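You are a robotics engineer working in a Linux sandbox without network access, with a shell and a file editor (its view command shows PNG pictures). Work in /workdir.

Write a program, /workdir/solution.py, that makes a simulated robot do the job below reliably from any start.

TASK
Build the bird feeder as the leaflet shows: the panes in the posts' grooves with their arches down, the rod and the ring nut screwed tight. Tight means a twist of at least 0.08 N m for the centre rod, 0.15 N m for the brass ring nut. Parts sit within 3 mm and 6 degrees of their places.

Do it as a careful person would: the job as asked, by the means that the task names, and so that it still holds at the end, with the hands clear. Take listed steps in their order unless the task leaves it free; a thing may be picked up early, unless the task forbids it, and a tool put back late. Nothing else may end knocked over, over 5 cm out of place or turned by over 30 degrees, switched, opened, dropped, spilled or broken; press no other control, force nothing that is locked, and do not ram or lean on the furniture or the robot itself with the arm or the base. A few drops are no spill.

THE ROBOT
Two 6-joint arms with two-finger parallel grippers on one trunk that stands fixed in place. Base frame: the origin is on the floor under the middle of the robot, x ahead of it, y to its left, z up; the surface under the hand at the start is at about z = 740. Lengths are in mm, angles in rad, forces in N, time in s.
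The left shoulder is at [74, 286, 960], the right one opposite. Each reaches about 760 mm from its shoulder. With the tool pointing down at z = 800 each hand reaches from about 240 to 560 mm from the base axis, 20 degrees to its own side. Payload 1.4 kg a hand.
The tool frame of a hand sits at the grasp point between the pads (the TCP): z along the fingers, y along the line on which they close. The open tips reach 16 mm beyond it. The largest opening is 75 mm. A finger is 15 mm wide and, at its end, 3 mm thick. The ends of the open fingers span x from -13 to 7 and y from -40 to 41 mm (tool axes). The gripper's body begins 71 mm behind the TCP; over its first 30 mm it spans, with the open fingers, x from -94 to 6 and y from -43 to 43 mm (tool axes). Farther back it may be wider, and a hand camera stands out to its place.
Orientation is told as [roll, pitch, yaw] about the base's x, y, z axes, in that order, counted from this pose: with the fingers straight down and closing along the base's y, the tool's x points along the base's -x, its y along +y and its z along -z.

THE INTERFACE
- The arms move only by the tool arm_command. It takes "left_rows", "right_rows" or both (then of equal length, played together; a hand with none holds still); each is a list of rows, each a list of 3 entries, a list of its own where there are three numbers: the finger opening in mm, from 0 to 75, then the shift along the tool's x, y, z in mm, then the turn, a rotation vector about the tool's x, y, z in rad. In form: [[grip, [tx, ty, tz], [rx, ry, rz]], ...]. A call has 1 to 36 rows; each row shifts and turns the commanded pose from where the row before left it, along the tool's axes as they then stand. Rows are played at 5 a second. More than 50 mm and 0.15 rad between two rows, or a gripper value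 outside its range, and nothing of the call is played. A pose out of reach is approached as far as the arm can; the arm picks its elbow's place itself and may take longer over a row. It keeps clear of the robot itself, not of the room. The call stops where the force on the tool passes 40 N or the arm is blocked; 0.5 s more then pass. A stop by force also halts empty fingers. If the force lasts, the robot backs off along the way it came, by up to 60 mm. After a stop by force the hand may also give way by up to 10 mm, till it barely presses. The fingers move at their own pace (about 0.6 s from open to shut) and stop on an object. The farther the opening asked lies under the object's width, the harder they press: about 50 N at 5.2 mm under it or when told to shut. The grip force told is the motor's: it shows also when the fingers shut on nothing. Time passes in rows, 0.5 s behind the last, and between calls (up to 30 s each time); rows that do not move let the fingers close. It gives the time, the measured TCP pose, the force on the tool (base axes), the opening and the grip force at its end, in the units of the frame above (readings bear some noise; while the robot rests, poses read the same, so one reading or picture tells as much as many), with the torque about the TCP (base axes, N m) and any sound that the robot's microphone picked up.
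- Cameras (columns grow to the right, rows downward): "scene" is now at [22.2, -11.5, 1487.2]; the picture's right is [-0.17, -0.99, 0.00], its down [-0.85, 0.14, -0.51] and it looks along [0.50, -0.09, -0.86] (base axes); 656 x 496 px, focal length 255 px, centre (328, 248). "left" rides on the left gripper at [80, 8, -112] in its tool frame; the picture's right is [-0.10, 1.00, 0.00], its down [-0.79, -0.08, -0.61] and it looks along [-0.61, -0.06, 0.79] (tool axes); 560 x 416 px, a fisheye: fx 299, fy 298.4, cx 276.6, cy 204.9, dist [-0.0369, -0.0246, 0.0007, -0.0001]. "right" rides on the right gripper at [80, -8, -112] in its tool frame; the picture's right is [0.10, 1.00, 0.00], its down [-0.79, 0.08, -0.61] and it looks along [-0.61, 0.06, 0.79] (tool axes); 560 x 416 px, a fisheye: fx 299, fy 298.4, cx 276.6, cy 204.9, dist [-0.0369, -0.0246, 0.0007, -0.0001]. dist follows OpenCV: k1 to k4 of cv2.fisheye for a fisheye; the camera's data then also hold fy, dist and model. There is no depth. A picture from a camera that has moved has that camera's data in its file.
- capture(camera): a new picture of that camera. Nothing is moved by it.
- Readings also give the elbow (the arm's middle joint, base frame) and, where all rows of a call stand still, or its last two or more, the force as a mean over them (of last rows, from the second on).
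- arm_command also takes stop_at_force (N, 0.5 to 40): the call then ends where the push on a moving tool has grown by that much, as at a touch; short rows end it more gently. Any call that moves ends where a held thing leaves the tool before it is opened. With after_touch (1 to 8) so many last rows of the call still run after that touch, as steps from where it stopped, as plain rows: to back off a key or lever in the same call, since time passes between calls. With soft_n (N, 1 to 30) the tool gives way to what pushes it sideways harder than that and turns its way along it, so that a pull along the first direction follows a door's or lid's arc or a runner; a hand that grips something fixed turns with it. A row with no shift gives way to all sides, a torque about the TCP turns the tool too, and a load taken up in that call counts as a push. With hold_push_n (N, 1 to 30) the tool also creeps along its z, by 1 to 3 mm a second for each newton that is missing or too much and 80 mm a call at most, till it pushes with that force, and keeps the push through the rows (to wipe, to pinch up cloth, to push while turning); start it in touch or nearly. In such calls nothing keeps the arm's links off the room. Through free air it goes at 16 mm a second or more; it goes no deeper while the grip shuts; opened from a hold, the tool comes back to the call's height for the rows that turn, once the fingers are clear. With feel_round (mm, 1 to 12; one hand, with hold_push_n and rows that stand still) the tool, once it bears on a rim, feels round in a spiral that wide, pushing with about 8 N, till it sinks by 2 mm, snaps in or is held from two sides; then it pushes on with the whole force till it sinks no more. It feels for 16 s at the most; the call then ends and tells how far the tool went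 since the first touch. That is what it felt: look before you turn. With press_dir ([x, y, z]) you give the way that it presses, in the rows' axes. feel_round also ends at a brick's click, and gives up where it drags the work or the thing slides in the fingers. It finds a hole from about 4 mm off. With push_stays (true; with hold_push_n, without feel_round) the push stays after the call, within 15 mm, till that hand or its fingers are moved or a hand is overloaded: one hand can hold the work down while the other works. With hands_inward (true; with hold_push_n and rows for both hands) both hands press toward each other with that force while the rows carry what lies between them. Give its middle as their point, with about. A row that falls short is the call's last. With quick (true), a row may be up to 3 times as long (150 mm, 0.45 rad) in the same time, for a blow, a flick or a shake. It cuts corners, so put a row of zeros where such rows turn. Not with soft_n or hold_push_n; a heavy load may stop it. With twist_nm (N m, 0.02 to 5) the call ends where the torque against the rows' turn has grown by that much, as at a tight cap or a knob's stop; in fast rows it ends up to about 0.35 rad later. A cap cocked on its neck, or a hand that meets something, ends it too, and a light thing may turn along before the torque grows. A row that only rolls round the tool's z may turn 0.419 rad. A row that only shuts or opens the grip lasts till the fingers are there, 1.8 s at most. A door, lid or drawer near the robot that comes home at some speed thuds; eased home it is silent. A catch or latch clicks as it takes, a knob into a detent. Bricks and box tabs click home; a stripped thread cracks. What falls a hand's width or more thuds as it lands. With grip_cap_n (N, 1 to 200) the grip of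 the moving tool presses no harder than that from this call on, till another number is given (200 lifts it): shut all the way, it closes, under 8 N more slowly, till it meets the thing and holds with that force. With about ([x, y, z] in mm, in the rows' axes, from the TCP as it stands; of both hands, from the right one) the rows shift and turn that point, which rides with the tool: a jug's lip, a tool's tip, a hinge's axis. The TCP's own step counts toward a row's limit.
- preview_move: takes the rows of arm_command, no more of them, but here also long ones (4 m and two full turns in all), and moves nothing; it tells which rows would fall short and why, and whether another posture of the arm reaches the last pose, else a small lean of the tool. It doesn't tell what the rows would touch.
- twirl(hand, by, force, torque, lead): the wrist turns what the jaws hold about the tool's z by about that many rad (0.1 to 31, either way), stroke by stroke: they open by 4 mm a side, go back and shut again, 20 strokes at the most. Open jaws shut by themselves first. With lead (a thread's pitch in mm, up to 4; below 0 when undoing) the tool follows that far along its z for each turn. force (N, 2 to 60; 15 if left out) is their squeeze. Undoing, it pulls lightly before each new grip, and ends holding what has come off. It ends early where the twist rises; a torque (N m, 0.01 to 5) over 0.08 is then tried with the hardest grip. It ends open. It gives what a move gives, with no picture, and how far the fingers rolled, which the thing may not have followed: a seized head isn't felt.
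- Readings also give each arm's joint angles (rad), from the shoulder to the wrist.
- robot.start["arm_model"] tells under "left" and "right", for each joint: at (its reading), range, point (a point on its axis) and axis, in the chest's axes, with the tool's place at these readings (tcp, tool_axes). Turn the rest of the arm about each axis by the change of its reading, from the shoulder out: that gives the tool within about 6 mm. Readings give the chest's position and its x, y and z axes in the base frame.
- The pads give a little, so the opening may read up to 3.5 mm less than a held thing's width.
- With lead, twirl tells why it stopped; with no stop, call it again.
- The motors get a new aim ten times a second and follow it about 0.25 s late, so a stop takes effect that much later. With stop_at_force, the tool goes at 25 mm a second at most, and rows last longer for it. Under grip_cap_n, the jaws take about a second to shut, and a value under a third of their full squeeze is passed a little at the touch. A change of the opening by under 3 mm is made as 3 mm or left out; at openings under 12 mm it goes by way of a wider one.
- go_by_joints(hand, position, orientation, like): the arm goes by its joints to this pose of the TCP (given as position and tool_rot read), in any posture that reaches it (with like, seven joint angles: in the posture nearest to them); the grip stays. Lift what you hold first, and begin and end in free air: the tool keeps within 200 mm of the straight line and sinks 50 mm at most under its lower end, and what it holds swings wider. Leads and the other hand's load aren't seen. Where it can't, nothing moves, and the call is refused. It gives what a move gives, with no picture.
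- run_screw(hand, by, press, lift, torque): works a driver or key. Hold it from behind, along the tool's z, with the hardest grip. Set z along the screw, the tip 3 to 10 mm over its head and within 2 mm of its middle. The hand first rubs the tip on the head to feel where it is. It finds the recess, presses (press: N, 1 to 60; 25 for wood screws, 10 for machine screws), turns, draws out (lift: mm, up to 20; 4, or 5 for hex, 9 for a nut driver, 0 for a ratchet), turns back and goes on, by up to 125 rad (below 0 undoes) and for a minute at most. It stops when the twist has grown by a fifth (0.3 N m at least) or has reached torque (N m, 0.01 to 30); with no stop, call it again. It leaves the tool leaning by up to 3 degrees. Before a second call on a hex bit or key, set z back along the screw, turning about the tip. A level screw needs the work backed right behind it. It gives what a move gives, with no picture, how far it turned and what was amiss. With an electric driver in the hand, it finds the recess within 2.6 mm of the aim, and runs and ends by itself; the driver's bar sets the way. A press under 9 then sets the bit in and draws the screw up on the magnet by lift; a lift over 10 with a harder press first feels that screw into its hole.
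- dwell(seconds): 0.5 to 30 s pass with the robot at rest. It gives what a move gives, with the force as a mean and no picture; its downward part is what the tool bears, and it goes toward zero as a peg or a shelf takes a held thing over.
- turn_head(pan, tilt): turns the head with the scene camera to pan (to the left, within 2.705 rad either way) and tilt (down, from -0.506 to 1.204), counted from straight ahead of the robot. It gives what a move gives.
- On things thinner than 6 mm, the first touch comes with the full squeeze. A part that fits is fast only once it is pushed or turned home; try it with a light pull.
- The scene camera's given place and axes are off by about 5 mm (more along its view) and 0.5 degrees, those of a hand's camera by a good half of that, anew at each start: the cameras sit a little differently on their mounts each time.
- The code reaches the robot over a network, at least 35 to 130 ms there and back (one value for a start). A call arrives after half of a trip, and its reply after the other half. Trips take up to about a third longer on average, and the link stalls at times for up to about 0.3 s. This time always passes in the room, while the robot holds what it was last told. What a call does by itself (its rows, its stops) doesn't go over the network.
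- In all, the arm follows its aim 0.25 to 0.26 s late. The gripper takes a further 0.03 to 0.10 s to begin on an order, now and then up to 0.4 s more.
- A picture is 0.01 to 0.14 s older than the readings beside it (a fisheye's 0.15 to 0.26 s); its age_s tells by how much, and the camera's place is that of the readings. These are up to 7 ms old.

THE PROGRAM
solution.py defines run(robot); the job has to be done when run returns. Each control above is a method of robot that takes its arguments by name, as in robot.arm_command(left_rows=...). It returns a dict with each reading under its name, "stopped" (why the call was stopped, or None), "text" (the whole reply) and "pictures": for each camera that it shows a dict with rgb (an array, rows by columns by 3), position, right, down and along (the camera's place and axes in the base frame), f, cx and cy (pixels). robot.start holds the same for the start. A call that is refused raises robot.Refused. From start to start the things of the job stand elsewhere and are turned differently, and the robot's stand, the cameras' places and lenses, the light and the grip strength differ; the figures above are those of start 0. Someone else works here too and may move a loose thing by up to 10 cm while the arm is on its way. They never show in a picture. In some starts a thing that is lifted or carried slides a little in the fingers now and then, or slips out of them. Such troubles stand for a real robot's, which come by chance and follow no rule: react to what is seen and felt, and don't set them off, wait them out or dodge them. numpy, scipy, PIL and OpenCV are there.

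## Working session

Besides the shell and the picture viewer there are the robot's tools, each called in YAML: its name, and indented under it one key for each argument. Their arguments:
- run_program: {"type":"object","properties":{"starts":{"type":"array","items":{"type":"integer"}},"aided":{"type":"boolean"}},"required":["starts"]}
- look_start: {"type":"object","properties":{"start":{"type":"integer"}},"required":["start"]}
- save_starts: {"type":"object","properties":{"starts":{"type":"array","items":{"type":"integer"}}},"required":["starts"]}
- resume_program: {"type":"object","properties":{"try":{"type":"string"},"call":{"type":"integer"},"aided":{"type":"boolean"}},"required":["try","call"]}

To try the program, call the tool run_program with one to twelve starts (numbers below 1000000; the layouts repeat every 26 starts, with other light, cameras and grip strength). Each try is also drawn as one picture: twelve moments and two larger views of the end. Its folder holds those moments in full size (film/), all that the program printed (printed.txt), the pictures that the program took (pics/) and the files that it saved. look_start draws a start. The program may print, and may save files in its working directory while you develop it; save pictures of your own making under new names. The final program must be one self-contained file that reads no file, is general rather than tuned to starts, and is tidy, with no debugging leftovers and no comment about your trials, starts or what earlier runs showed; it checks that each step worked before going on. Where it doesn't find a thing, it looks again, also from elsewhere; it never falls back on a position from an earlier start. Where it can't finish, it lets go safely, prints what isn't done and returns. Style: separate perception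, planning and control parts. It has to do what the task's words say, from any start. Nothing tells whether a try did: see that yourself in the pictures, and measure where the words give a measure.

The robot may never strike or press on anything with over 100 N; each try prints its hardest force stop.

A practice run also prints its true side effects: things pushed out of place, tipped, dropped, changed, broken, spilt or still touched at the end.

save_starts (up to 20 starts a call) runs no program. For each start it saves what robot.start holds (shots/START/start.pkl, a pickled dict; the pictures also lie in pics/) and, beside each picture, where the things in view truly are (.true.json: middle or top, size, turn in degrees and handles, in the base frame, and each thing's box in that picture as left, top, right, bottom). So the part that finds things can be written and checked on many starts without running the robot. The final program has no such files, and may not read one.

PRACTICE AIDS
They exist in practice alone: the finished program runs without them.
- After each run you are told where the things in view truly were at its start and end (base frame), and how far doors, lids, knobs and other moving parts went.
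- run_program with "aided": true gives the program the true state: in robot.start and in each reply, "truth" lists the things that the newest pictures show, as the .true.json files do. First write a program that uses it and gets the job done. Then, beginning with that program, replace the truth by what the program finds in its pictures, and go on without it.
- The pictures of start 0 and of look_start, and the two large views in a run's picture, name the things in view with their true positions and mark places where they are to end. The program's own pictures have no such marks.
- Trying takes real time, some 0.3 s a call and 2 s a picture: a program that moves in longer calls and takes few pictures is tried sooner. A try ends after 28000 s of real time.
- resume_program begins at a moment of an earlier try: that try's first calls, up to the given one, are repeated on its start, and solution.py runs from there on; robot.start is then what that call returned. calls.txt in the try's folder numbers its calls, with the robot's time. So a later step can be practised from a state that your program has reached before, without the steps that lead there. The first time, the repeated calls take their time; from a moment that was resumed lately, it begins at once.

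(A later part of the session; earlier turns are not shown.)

View /workdir/tmp/o.png

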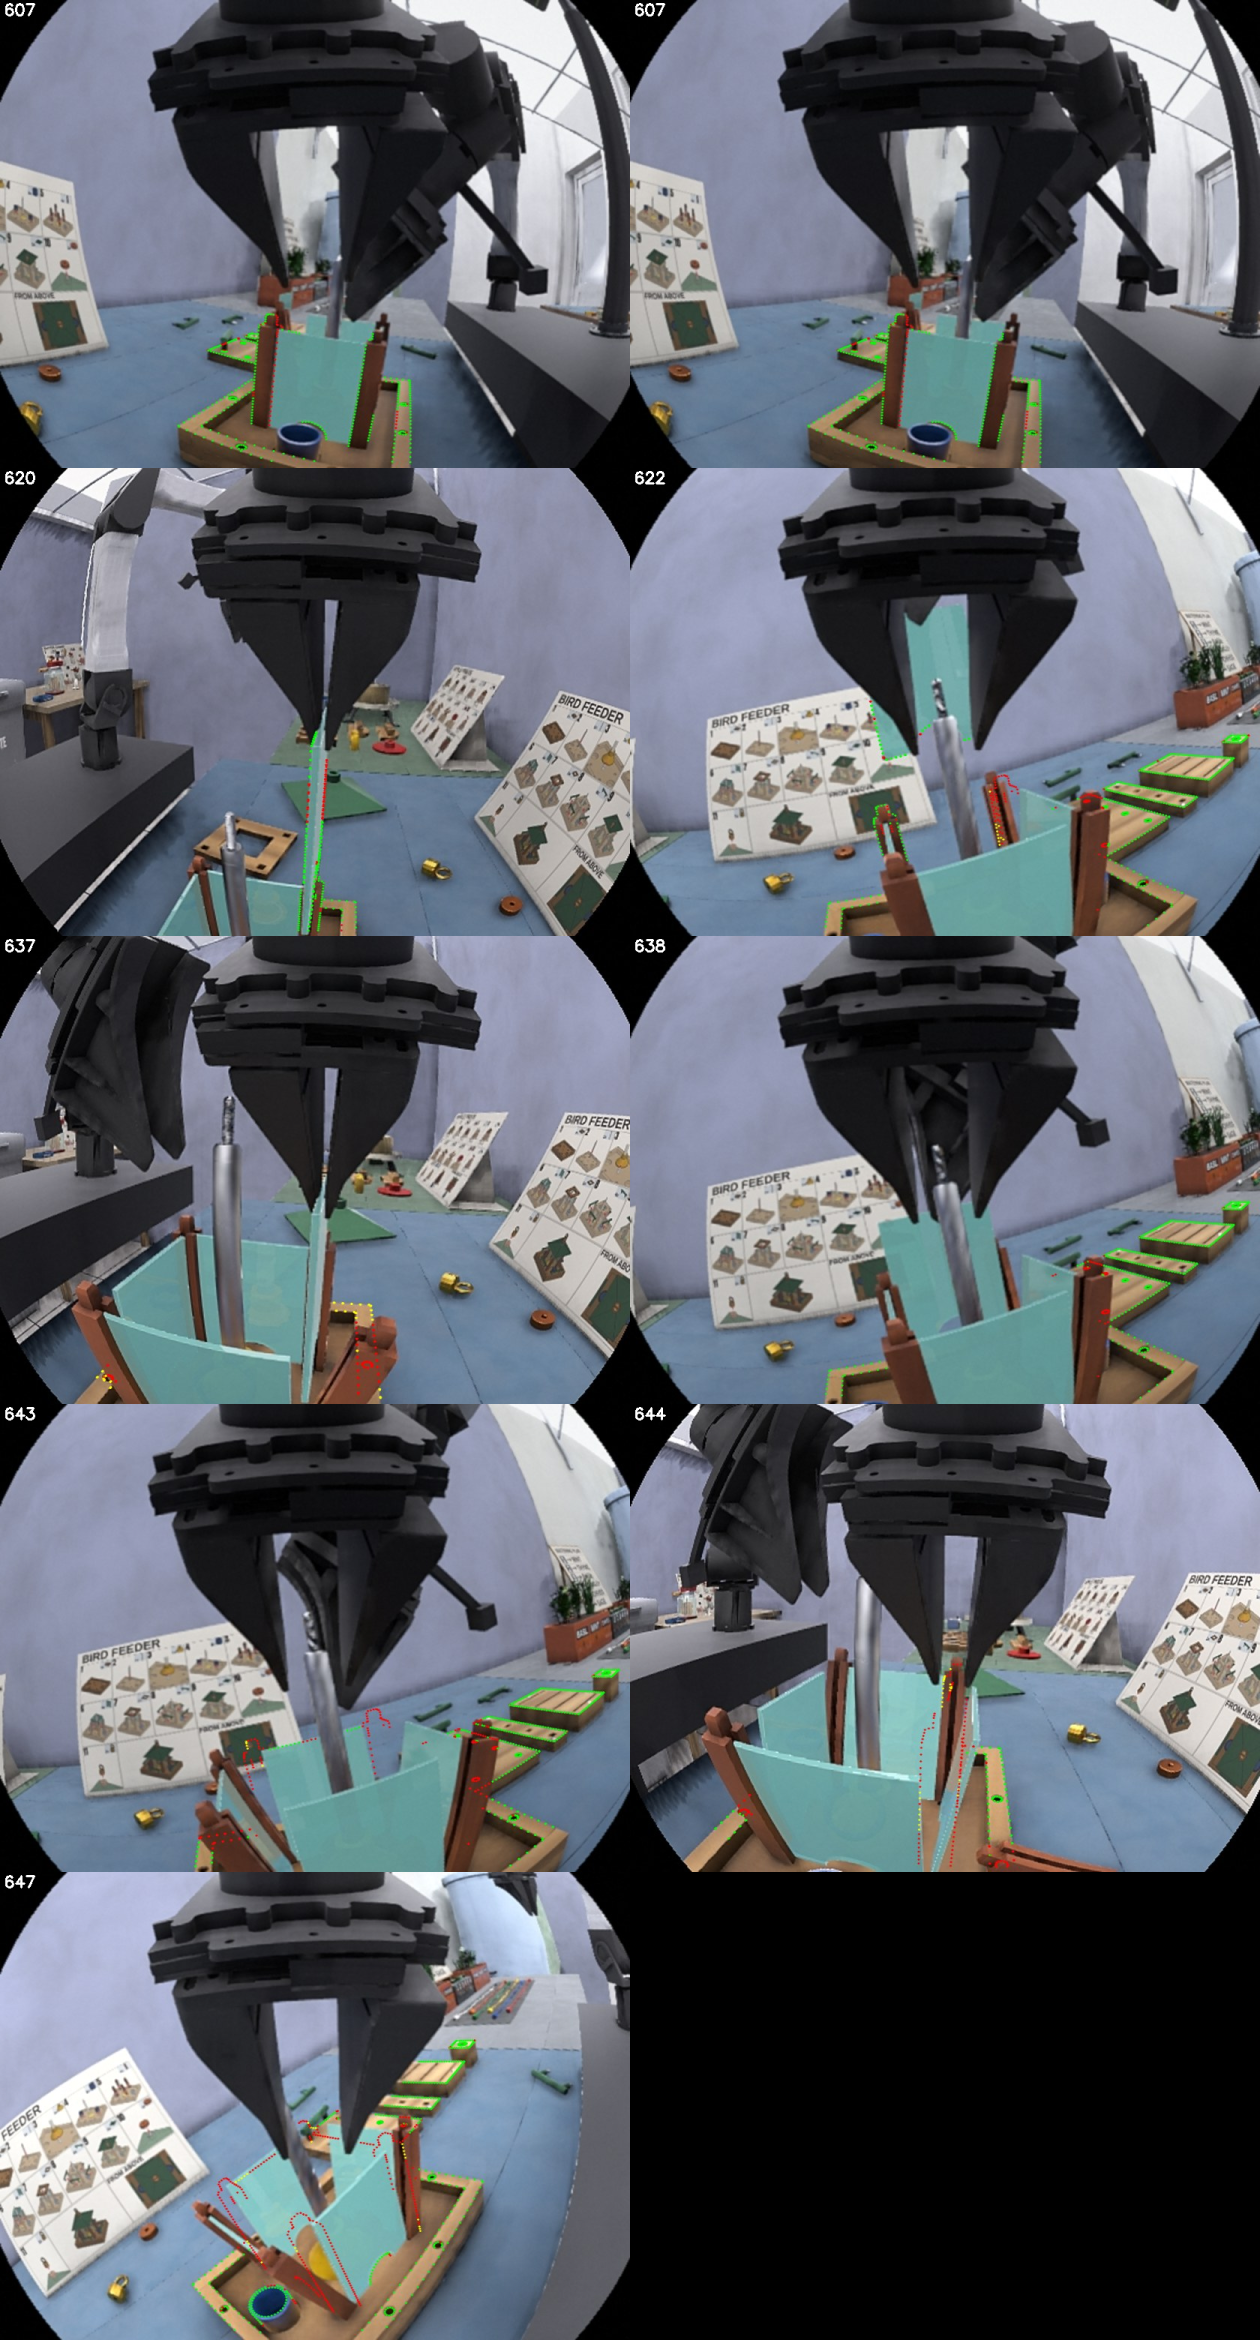

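```bash
cd /workdir; wc -l src/*; cat src/o_fit.py
```

```text
   160 src/a_geom.py
   156 src/b_shape.py
    54 src/c_robot.py
   353 src/c_things.py
   231 src/d_vision.py
   180 src/e_arm.py
   238 src/f_world.py
   276 src/g_find.py
   191 src/h_lost.py
   216 src/i_route.py
   385 src/j_grasp.py
    82 src/k_site.py
   119 src/m_drive.py
   267 src/n_skills.py
   328 src/o_fit.py
   272 src/p_job.py
  3508 total


# ======================================================================================================================
# Control: fitting and screwing
# ======================================================================================================================

class Fitter:
    """Puts the thing that an arm holds into a seat, while the other hand's camera watches from the side.

    goal is the thing's pose in the seat, in the base's frame.
    """

    HOVER, MOST_BIAS = 2.5, vec(8, 8, 8, 0.04, 0.04, 0.04)
    RISES, WIND_UPS = (5, 12, 18, 18, 13, 8, 4, 1.5, 0), (0, 0, 1, 0.5, 0, 0, 0, 0, 0)
    TRIES = [(0, 0), (0, 0), (0, 1), (0, -1), (1, 0), (-1, 0)]
    JOSTLE, UNSEATED = vec(0.4, 0.4, 0, 0.001, 0.001, 0.03), vec(3, 3, 5, 0.08, 0.08, 0.08)

    def __init__(self, hands, arm, seat, goal):
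        self.hands, self.world, self.driver = hands, hands.world, hands.driver
        self.arm, self.onlookers, self.thing, self.kind = arm, [arm], arm.held, arm.held.kind
        self.seat, self.goal, self.bias, self.shown = seat, goal, np.zeros(6), 0.0
        self.mates = [mate for mate in self.world.of_kind(self.kind.mate)
                      if mate.seat is not None and norm((mate.seat - goal)[:2, 3]) < 70]

    def place(self, height):
        """Where the thing should be at some height over its seat, given how its mates stand."""
        t = self.goal @ shift(0, 0, height)
        if not self.mates:
            return t
        drawn = np.array([mate.seat[:3, 3] - t[:3, 3] for mate in self.mates]) * (1, 1, 0)
        moves = np.array([(mate.t - mate.seat) @ (0, 0, min(t[2, 3] - FLOOR, mate.shape.high[2]), 1)
                          for mate in self.mates])[:, :3] * (1, 1, 0)
        return moved_by(spun(t, t[:3, 3], cross(drawn, moves)[:, 2].sum() / ((drawn ** 2).sum() + 1)), moves.mean(0))

    def tool(self, height):
        return self.world.base.world() @ self.place(height) @ step(self.bias) @ inv(self.thing.t)

    def height(self):
        return relative(self.thing, self.world.base)[2, 3] - self.goal[2, 3]

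    def error(self, height):
        return offset(self.place(height), relative(self.thing, self.world.base))

    def miss(self, height, aside):
        """How far the thing is off its line, in units of its play."""
        error = self.error(height)
        across = np.abs(error[:2] - aside) + (0, self.kind.span * abs(error[5]))
        return max((across / self.kind.play).max(), abs(error[2]) / 1.5)

    def take_in(self, view):
        if self.arm.held:
            self.world.measure_held(view, self.thing)
            self.shown = max(self.shown, self.world.try_fit(view, self.thing).share)
        for mate in self.mates:
            self.world.measure(view, mate)

    def sight(self):
        for arm in self.onlookers:
            self.take_in(self.hands.glance(arm)[0])

    def post_witness(self):
        """Sets the other hand's camera, if there is room, where it sees best what the hand's own sees worst."""
        world, arm, witness = self.world, self.arm, self.world.other(self.arm)
        entry = carry(world.base.world() @ self.goal, Z * (self.kind.catches[0] + self.kind.shape.low[2]))
        own = unit((entry - arm.camera.world()[:3, 3]) * (1, 1, 0) - 100 * arm.tool.world()[:3, 0] * (1, 1, 0))
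        low = self.tool(self.kind.fall)
        lowered = [node for tool in (low, low @ shift(0, 0, -BACK_OFF)) for node in
                   arm_nodes(arm, arm.inverse(tool)[0], 60)]

        def wish(postures, sight):
            return travel(postures, witness.q) / 3000 + 1.5 * (sight @ own) ** 2 + 1.5 * np.abs(sight[:, 2] + 0.35)

        ignoring = [self.thing, world.base] + self.mates
        for point, more in ((entry, []), (entry + 20 * Z, arm.fingers)):
            with contextlib.suppress(Trouble):
                distance = 170 + 0.5 * self.thing.shape.radius
                self.take_in(self.hands.look_at(witness, point, distance, ignoring + more, wish, lowered)[0])
                self.onlookers.append(witness)
                return
        self.hands.park(witness)

    def approach(self):
        self.hands.make_room(self.arm)
        postures, margins = self.arm.inverse([self.tool(self.kind.entry + LIFT * share) for share in (2.5, 2, 1.5, 1)])
        if margins[-1] < 0:
            raise Trouble("the seat is out of the %s arm's reach" % self.arm.name)
        self.driver.go(self.arm, postures[np.argmax(margins >= min(margins[-1], 0.04))])
        self.take_in(self.hands.glance(self.arm)[0])
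        self.world.estimate.doubt(self.thing, 0.2 * World.SLIP, axes=inv(self.thing.t))
        self.post_witness()

    def align(self, height, aside):
        """Comes down to a height again and again, till the readings and then the pictures show the thing on its line."""
        for count in range(9):
            self.driver.sink(self.arm, [self.tool(height + rise) for rise in self.RISES], self.WIND_UPS)
            if self.miss(height, aside) < 1 + 0.1 * count or count % 4 == 3:
                self.sight()
                if self.miss(height, aside) < 1.1 + 0.1 * count:
                    return
            error = self.error(height) - np.r_[aside, 0, 0, 0, 0]
            self.bias = np.clip(self.bias - (0.9 if count == 0 else 0.6) * error, -self.MOST_BIAS, self.MOST_BIAS)
        if self.miss(height, aside) > 4:
            raise Trouble("the %s doesn't come onto its line" % self.thing.name)

    def check_hold(self):
        """Makes sure that the thing has shown plainly in some view; else it isn't held as it is thought to be."""
        if self.shown < (0.45 if self.kind in (CUP, NUT) else 0.6) - 0.08 * self.thing.misses:
            self.hands.distrust(self.thing)
            self.thing.astray = True
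            raise Trouble("the %s doesn't show as it is thought to be held" % self.thing.name)

    def probe(self, catch):
        """Goes on down in short steps; tells whether the thing got past a height at which it may catch."""
        for depth in (1.5, 4.0) if self.kind.thread else (1.5, 4.0, 6.5):
            self.driver.sink(self.arm, [self.tool(catch - depth)])
            if self.height() > catch - depth + 2.6:
                return False
        return True

    def stir(self, catch, radius):
        """Slides the thing round in a small circle on what it has caught on; tells whether it then goes on down."""
        tool, middle = self.tool(catch - 4), self.thing.world()[:3, 3]
        swing = radius / max(self.kind.span, 30) if self.kind.span else 0.0
        tools = [moved_by(spun(tool, middle, swing * math.sin(2 * a)), radius * vec(math.cos(a), math.sin(a), 0))
                 for a in np.linspace(0, 2 * PI, 13)]
        self.driver.follow(self.arm, self.arm.inverse([tool] + tools + [tool])[0], 1.5)
        self.driver.sink(self.arm, [self.tool(catch - 5)])
        return self.height() < catch - 2

    def work_in(self, catch):
        """Stirs the thing in ever wider circles, unless that would upset the posts; tells whether it went on down."""
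        return self.kind.mate is not POST and any(self.stir(catch, radius) for radius in (1.0, 1.8, 2.6))

    def get_past(self, catch):
        """Goes down past a height at which the thing may catch; tells whether it did."""
        if self.height() > catch + self.HOVER + 4:
            self.descend(catch + self.HOVER)
        return self.probe(catch) or self.work_in(catch)

    def descend(self, height):
        """Goes down the line to a height, minding how far the thing is off it and how far the arm lags."""
        while self.height() > height + 1:
            before = self.height()
            goal = max(height, before - 30)
            self.driver.sink(self.arm, [self.tool(h) for h in np.linspace(before, goal, int((before - goal) / 6) + 2)[1:]])
            lag, moved = self.height() - goal, before - self.height() > 0.7
            if lag > (9 if moved else 4) and not self.work_in(self.height()):
                raise Trouble("the %s sticks on its way down" % self.thing.name)
            self.bias[:3] -= np.r_[np.clip(0.6 * self.error(goal)[:2], -1, 1), np.clip(self.height() - goal - 2, 0, 3)]
            if goal == height and lag < (2.5 if moved else 4):
                return

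    def run_in_grooves(self):
        """Rocks a pane that has just entered, so that both posts take its edges, and sees halfway down that they did."""
        self.descend(POST_LENGTH - 10)
        tool, across = self.tool(POST_LENGTH - 10), self.thing.world()[:3, 1]
        self.driver.follow(self.arm, self.arm.inverse(moved_by(tool, np.outer((0, 2.2, -2.2, 1.5, -1.5, 0), across)))[0], 1.5)
        self.descend(45)
        views = [self.hands.glance(arm)[0] for arm in self.onlookers]
        for post in self.mates:
            axis = cross(Z, unit(post.t[:3, 3] - self.goal[:3, 3])) @ post.t[:3, :3]
            leaning = [post.t @ turn(axis * angle) for angle in (0.04, 0.06, 0.08)]
            if sum(self.world.rival(view, post, leaning)[0] for view in views) > 24:
                raise Trouble("the pane pushes a post aside")

    def lower(self):
        kind = self.kind
        self.descend(kind.hover + self.HOVER + self.RISES[0] + 10)
        for aside in self.TRIES:
            self.align(kind.hover + self.HOVER, 1.3 * kind.play * aside)
            self.check_hold()
            if all(self.get_past(catch) for catch in kind.catches):
                if kind is PANE:
                    self.run_in_grooves()
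                self.descend(kind.fall)
                if not kind.fall:
                    self.driver.sink(self.arm, [self.tool(-2.5)])
                return
            self.world.estimate.doubt(self.thing, 0.05 * World.SLIP, axes=inv(self.thing.t))
            for mate in self.mates:
                self.world.estimate.doubt(mate, self.JOSTLE)
            self.driver.glide(self.arm, moved_by(self.arm.tool.world(), (kind.hover + 8 - self.height()) * Z), 8)
            self.sight()
        raise Trouble("the %s doesn't go in" % self.thing.name)

    def withdraw(self):
        """Takes the thing straight up and out again, if it is still held."""
        if self.arm.held:
            rise = max(self.kind.entry + LIFT - self.height(), 0)
            self.driver.glide(self.arm, moved_by(self.arm.tool.world(), rise * Z), 8)
            for mate in self.mates:
                self.world.estimate.doubt(mate, self.JOSTLE)
            if self.kind is ROD:
                self.sound()

    def sound(self):
        """Feels for the floor beside the stud with the rod's end, as pictures hardly show how far it has slid."""
        self.bias, aside = np.zeros(6), 18 * unit((self.arm.foot - self.thing.middle()) * (1, 1, 0))
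        above = moved_by(self.tool(self.height() + LIFT), aside)
        self.driver.glide(self.arm, moved_by(above, -aside), 8)
        self.driver.glide(self.arm, above, 8)
        for height in np.arange(self.height() - 4, -16, -4):
            self.driver.sink(self.arm, [moved_by(self.tool(height), aside)])
            if self.height() > height + 5:
                self.thing.t = self.thing.t @ shift(0, 0, -self.height())
                break
        self.driver.glide(self.arm, above, 8)

    def views(self):
        """Yields views of the thing: from where the cameras are, then from other sides."""
        for arm in self.onlookers[::-1]:
            yield self.hands.glance(arm)[0]
        with contextlib.suppress(Trouble):
            for view, _ in self.hands.look_round(self.arm, self.thing, [150 + self.kind.shape.radius] * 2):
                yield view

    def leave(self):
        """Lets go and sees whether the thing has come to sit in its seat."""
        world, thing, votes = self.world, self.thing, []
        self.arm.held = None
        world.stand(thing, world.base, self.goal, self.kind.entry, 0.008)
        self.hands.let_go(self.arm, self.arm.gap + 1)
        world.estimate.doubt(world.base, (0.4, 0.4, 0, 0, 0, 0.003))
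        for mate in self.mates:
            world.estimate.doubt(mate, self.JOSTLE)
        for view in self.views():
            too_high = world.rival(view, thing, moved_by(thing.t, np.outer((4, 7, 10), Z)))[0] > 15
            votes.append(-1 if too_high else int(world.measure(view, thing, 0.4)))
            self.take_in(view)
            if len(votes) >= len(self.onlookers) and sum(votes) > 0:
                break
        else:
            world.estimate.doubt(thing, self.UNSEATED)
            thing.astray = True
            self.hands.find(thing, self.arm)
        if not world.sits(thing, self.seat):
            raise Trouble("the %s doesn't sit in its place" % thing.name)
        thing.seat = self.seat


class Screwer:
    """Screws a thing tight that a fitter has set on its thread; the fingers' squeeze limits the twist."""

    PITCH, PUSH = 1.1, vec(0, 0, -4)

    def __init__(self, hands, thing):
        self.hands, self.world, self.driver = hands, hands.world, hands.driver
        self.thing, self.thread, self.seat = thing, thing.kind.thread, SEATS[thing.kind][0]

    def on_thread(self):
        way, lean = self.world.misfit(self.thing, self.seat)
        return self.thing.started and norm(way[:2]) < 5 and lean < 0.1

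    def mount(self):
        """Takes the thing to stand on its thread, as high and as turned as it is thought to be."""
        t = relative(self.thing, self.world.base)
        self.world.stand(self.thing, self.world.base, flat(0, 0, t[2, 3], yaw_of(t)), self.thing.kind.entry, 0.004)

    def start(self, t):
        """Makes a first stroke with the hold that brought the thing to pose t on the base, and lets go."""
        thing, world = self.thing, self.world
        arm = world.holder(thing)
        with contextlib.suppress(Trouble):
            self.hands.park(world.other(arm))
        tool = world.base.world() @ t @ inv(thing.t)
        postures = plan_stroke(room_for(world, arm), arm, thing, tool, arm.gap + LEAVE_GAP)
        thing.started = True
        with contextlib.suppress(Trouble):
            self.driver.follow(arm, postures, 30, self.PUSH)
            self.driver.follow(arm, postures[[-1, -1]], 30)
        self.mount()
        arm.held = None
        self.hands.let_go(arm, arm.gap + 1, TAKE_GAP)

    def centre(self, hold):
        """Sets the open fingers round the thing, after a look at it."""
        arm, thing = hold.arm, self.thing
        self.world.measure(self.hands.glance(arm)[0], thing)
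        tool = moved_by(self.world.base.world() @ hold.grasp, (thing.t[2, 3] * Z))
        if norm((arm.tool.world() - tool)[:3, 3]) > 2:
            self.driver.glide_freely(arm, tool, 10)
        return tool

    def stroke(self, hold, postures):
        """Turns the thing once and goes back; gives the twist that the wrist is relieved of as the fingers open.

        It shows both in the torque reading and in how far the wrist springs forward.
        """
        arm, driver = hold.arm, self.driver
        driver.grip(arm, 0)
        if abs(arm.gap - hold.width) > 4:
            self.hands.distrust(self.thing)
            self.hands.let_go(arm, hold.width, TURN_GAP)
            raise Trouble("the fingers shut to %.0f mm on the %s" % (arm.gap, self.thing.name))
        driver.follow(arm, postures, 49)
        wound, before = driver.twist(arm), arm.reading
        driver.grip(arm, hold.width + TURN_GAP)
        twist = (wound - driver.twist(arm) + offset(before, arm.reading)[5] * arm.STIFFNESS[5]) / 2
        driver.follow(arm, postures[::-1], 49)
        return twist

    def tight(self, twists):
        """Whether the thing is down and the last strokes' twist is enough; a mean of few readings has to be higher."""
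        firm = any(len(twists) >= n and np.mean(twists[-n:]) > self.thread.twist + extra for n, extra in ((3, 0.03), (7, 0.01)))
        return firm and self.thing.t[2, 3] < self.seat[2, 3] + 1

    def tighten(self):
        world, thing = self.world, self.thing
        self.mount()
        hold = plan_screwing(world, thing)
        hold.grasp = turn(Z * yaw_of(thing.t)) @ hold.grasp
        arm, twists, turned = hold.arm, [], 0.0
        self.hands.make_room(arm)
        self.hands.ready(arm, hold.width + TURN_GAP)
        self.driver.go(arm, posture_for(arm, backed_off(arm, world.base.world() @ shift(*thing.t[:3, 3]) @ hold.grasp)))
        while not self.tight(twists):
            postures = plan_stroke(room_for(world, arm, [thing]), arm, thing, self.centre(hold), hold.width + TURN_GAP)
            if turned > 85 or len(postures) < 4:
                self.hands.let_go(arm, hold.width, TURN_GAP)
                raise Trouble("the %s doesn't get tight" % thing.name)
            twists.append(self.stroke(hold, postures))
            angle = STROKE_STEP * (len(postures) - 1)
            turned += angle
            height = max(thing.t[2, 3] - self.PITCH * angle / (2 * PI), self.seat[2, 3])
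            thing.t = flat(*thing.t[:2, 3], height, yaw_of(thing.t) - angle)
            world.estimate.doubt(thing, (0, 0, 0.3, 0, 0, 0.2))
        self.hands.let_go(arm, hold.width, TURN_GAP)
        thing.seat = self.seat
```

```bash
cd /workdir; cat src/p_job.py
```

```text
# ======================================================================================================================
# The job
# ======================================================================================================================

MISHAPS = (Trouble, ValueError, LookupError, ArithmeticError, TypeError, AttributeError)


class Job:
    """Builds the feeder step by step; a step that goes wrong is thought out anew from what is then known."""

    TRIES = 8

    def __init__(self, robot):
        self.hands = Hands(robot)
        self.world, self.driver, self.rng = self.hands.world, self.hands.driver, self.hands.rng
        self.misfits, self.put_off = 0, collections.Counter()

    def insist(self, action, *arguments):
        for _ in range(self.TRIES - 1):
            try:
                return action(*arguments)
            except MISHAPS as trouble:
                print("Trying again:", trouble)
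        return action(*arguments)

    def begin(self):
        """Finds the things, and each arm's errors by looking at the base."""
        world = self.world
        if world.sides is None:
            world.zones = [Node(pose(), None, zone_shape((200, -1000, TABLE), (1400, 1000, 900)), "zone")]
        if not self.hands.search([BASE]):
            raise Trouble("the base is not to be found")
        for arm in world.arms:
            seen = [world.base in marks or rediscover(world, view, world.base)
                    for view, marks in self.hands.look_round(arm, world.base, (280, 240, 170, 170))]
            if sum(seen) < 2:
                raise Trouble("the %s hand's camera doesn't make out the base" % arm.name)
        if missing(world):
            self.hands.search(WANTED)

    def make_sure(self, thing):
        if thing.astray:
            return self.hands.find(thing)
        if self.world.unsure(thing) > 4:
            hold = plan_take(self.world, thing, [], self.rng)
            self.hands.find(thing, hold and hold.arm)
        if thing.kind is NUT:  # From one side, its two ends look alike.
            self.hands.track_down(thing)

    def empty_hands(self):
        for arm in self.world.arms:
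            if arm.held:
                self.hands.put_down(arm, plan_spot(self.world, arm, swept_room(self.world.base.t[None]), self.rng))

    def lift_out(self, thing):
        hold = height_of(thing) > 5 and plan_rough_take(self.world, thing, self.rng)
        if hold:
            self.hands.take(hold, thing)
            self.empty_hands()
            thing.astray = True
        return bool(hold)

    def draw_out(self, thing):
        arm = nearer_arm(self.world, thing.middle())
        cost, start, way = plan_draw(self.world, arm, thing, self.rng)
        if np.isfinite(cost) and not thing.parent:
            self.hands.draw(arm, thing, start, way)
        return thing.astray

    def rake_out(self, thing):
        world, plan = self.world, height_of(thing) > 5 and plan_stick(self.world, thing, self.rng)
        if plan:
            self.make_sure(plan[0])
            plan = plan_stick(world, thing, self.rng)
        if plan:
            stick, hold = plan
            self.hands.take(hold, stick)
            cost, start, way = plan_rake(world, Hold(hold.arm, inv(stick.t), hold.arm.gap), stick, thing, self.rng)
            if np.isfinite(cost):
                self.hands.draw(hold.arm, thing, start, way)
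        return bool(plan)

    def take(self, thing, seats):
        """Takes a thing up, if it can be done so that it can go on to one of some seats; gives the arm.

        One that can't be gripped so where it lies is looked at anew if it may lean on something, and is then moved by
        one means after another: a rough hold, the fingertips, or another part as a rake.
        """
        world, means = self.world, 2 * [self.lift_out, self.draw_out, self.rake_out]
        for count in range(7):
            self.make_sure(thing)
            self.empty_hands()
            hold = plan_take(world, thing, seats, self.rng)
            if hold:
                self.hands.take(hold, thing)
                return hold.arm
            if count == 0 and thing.depth == 0 and still_room(world, [thing]).gaps(thing.shape, thing.world()[None])[0] < 3:
                thing.astray = True
            elif not any(move(thing) for move in means[count // 2:][:3]):
                break
        self.put_off[thing] += 1
        raise Trouble("the %s is out of reach" % thing.name)

    def place_base(self):
        """Clears the way for the base and slides it to where both arms reach all of it."""
        world = self.world
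        site = plan_site(world)
        for _ in range(16):
            error = offset(site, world.base.t)
            if norm(error[:2]) < 6 and abs(error[5]) < 0.07:
                return
            way = plan_slide(world, site)
            things = [arm.held for arm in world.arms if arm.held] or in_the_way(world, way)
            if things:
                arm = world.holder(things[0]) or self.take(things[0], [])
                self.hands.put_down(arm, plan_spot(world, arm, swept_room(way), self.rng))
            else:
                if world.unsure(world.base) > 5:
                    self.hands.find(world.base)
                hold, count = plan_drag(world, way)
                self.hands.drag(hold, way[:count])
                self.hands.find(world.base, hold.arm)
        raise Trouble("the base doesn't get to its place")

    def loose(self, kind):
        """The things of a kind that are still to be built in, in the order to take them.

        One that is held comes first and one that couldn't be got at last; far ones come while others can serve as rakes.
        """
        world = self.world
        if not any(thing.seat is None for thing in world.of_kind(kind)):
            self.hands.search([kind, *(holder for holder in STOCK if STOCK[holder][0] is kind)])
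        things = [thing for thing in world.of_kind(kind) if thing.seat is None]
        if not things:
            raise Trouble("no %s is to be found" % kind.name)
        things.sort(key=lambda thing: (thing.middle()[0] < 690, thing.middle()[0]))
        return sorted(things, key=lambda thing: (not world.holder(thing), self.put_off[thing]))

    def bring(self, thing, wanted):
        """Gets a thing into a hand that can put it into a seat, if it can be one of the wanted; gives its Fitter."""
        world, kind = self.world, thing.kind
        for count in range(6):
            arm = world.holder(thing) or self.take(thing, wanted)
            hold, free, over = Hold(arm, inv(thing.t), arm.gap), world.free_seats(kind), None
            for seats in (wanted, free):
                cost, seat, goal = plan_seating(world, arm, seats)
                if np.isfinite(cost):
                    return Fitter(self.hands, arm, seat, goal)
                over = plan_hand_over(world, thing, hold, seating_options(world, world.other(arm), thing, seats), self.rng)
                if over:
                    break
            else:
                wishes = relay_options(world, arm, thing, seating_options(world, arm, thing, free))
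                over = plan_hand_over(world, thing, hold, wishes, self.rng)
            if not over and (kind is PANE or count % 2):
                over = plan_hand_over(world, thing, hold, self.rng.uniform(0, 1, len(kind.grasps)), self.rng)
            if over:
                self.hands.hand_over(arm, *over[1:])
            elif kind is not PANE:
                with contextlib.suppress(Trouble):
                    self.empty_hands()
        raise Trouble("no way to the seat for the " + thing.name)

    def suspect(self):
        """Has the feeder looked over before the next step."""
        self.world.knocks.append(self.world.base.middle())

    def review(self):
        """Sees whether the parts that only stand or lie in their places are still there; others are loose again."""
        world, due = self.world, self.due()
        kinds = (CUP, PERCH) + (POST, PANE) * (FRAME in due) + (FRAME,) * (ROOF in due)
        for thing in self.hands.inspect([thing for thing in world.of_kind(*kinds) if thing.seat is not None]):
            found = self.hands.track_down(thing)
            if thing.seat is not None and not (found and world.sits(thing, thing.seat)):
                print("A %s has been knocked out of its place." % thing.name)
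                world.unseat(thing)
            if not found:
                world.forget(thing)
        if FRAME in self.due() and FRAME not in due:
            self.review()

    def settle(self):
        """Finds what has gone astray. What fell into a seat may stay there; what fell near the feeder may have hit it."""
        world = self.world
        for thing in [thing for thing in world.things if thing.astray]:
            if world.holder(thing):
                self.empty_hands()
            self.hands.find(thing)
            if not thing.kind.thread:
                thing.seat = next((seat for seat in world.free_seats(thing.kind) if world.sits(thing, seat)), None)
        if any(norm((knock - world.base.middle())[:2]) < 220 for knock in world.knocks):
            self.review()
        world.knocks.clear()

    def due(self):
        """The kinds that are still to be built in, in the leaflet's order."""
        return [kind for kind in SEATS if self.world.free_seats(kind)]

    def advance(self):
        """Builds the next thing in, or first takes one away that lies in the way."""
        self.settle()
        for kind in self.due()[:1]:
            things = self.loose(kind)
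            strewn = litter(self.world, things[0])
            if len(strewn) > 1 or set(strewn) - set(things):
                self.take(next((thing for thing in strewn if plan_take(self.world, thing, [], self.rng)), strewn[0]), [])
                self.empty_hands()
            else:
                self.install(sorted(things, key=lambda thing: thing not in strewn))
                if kind in (PANE, PERCH) and kind not in self.due():
                    self.suspect()

    def fit(self, fitter):
        """Lowers a thing into its seat. If that fails, the feeder or the hold on the thing may be amiss."""
        try:
            fitter.approach()
            fitter.lower()
            self.misfits = 0
        except Trouble:
            self.misfits += 1
            fitter.thing.astray |= self.misfits % 3 == 0
            if self.misfits % 2 == 0 or fitter.kind in (PANE, FRAME, ROOF):
                self.suspect()
            fitter.withdraw()
            raise

    def install(self, things):
        """Builds the first of some like things in."""
        world, thing, kind = self.world, things[0], things[0].kind
        seats, screwer = world.free_seats(kind), Screwer(self.hands, thing)
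        if not (kind.thread and screwer.on_thread()):
            wanted = [plan_pairing(world, things, seats)] if len(seats) > 1 and not world.holder(thing) else seats
            fitter = self.bring(thing, wanted)
            self.fit(fitter)
            if not kind.thread:
                return fitter.leave()
            screwer.start(fitter.place(fitter.height()))
        screwer.tighten()

    def build(self):
        self.insist(self.begin)
        self.insist(self.place_base)
        for _ in range(2 * sum(map(len, SEATS.values()))):
            if self.due():
                self.insist(self.advance)
        if self.due():
            raise Trouble("the parts don't stay in their places")

    def clear_hands(self):
        """Puts down what is still held, and takes the hands away from the work."""
        self.empty_hands()
        for arm in self.world.arms:
            self.hands.park(arm)

    def undone(self):
        return ["%d x %s" % (len(self.world.free_seats(kind)), kind.name) for kind in self.due()]


def run(robot):
    job = Job(robot)
    try:
        job.build()
    except MISHAPS as trouble:
        print("Stopped: %s. Not built in: %s." % (trouble, ", ".join(job.undone())))
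    else:
        print("The bird feeder is built.")
    try:
        job.insist(job.clear_hands)
    except MISHAPS as trouble:
        print("The hands could not be taken clear:", trouble)
```

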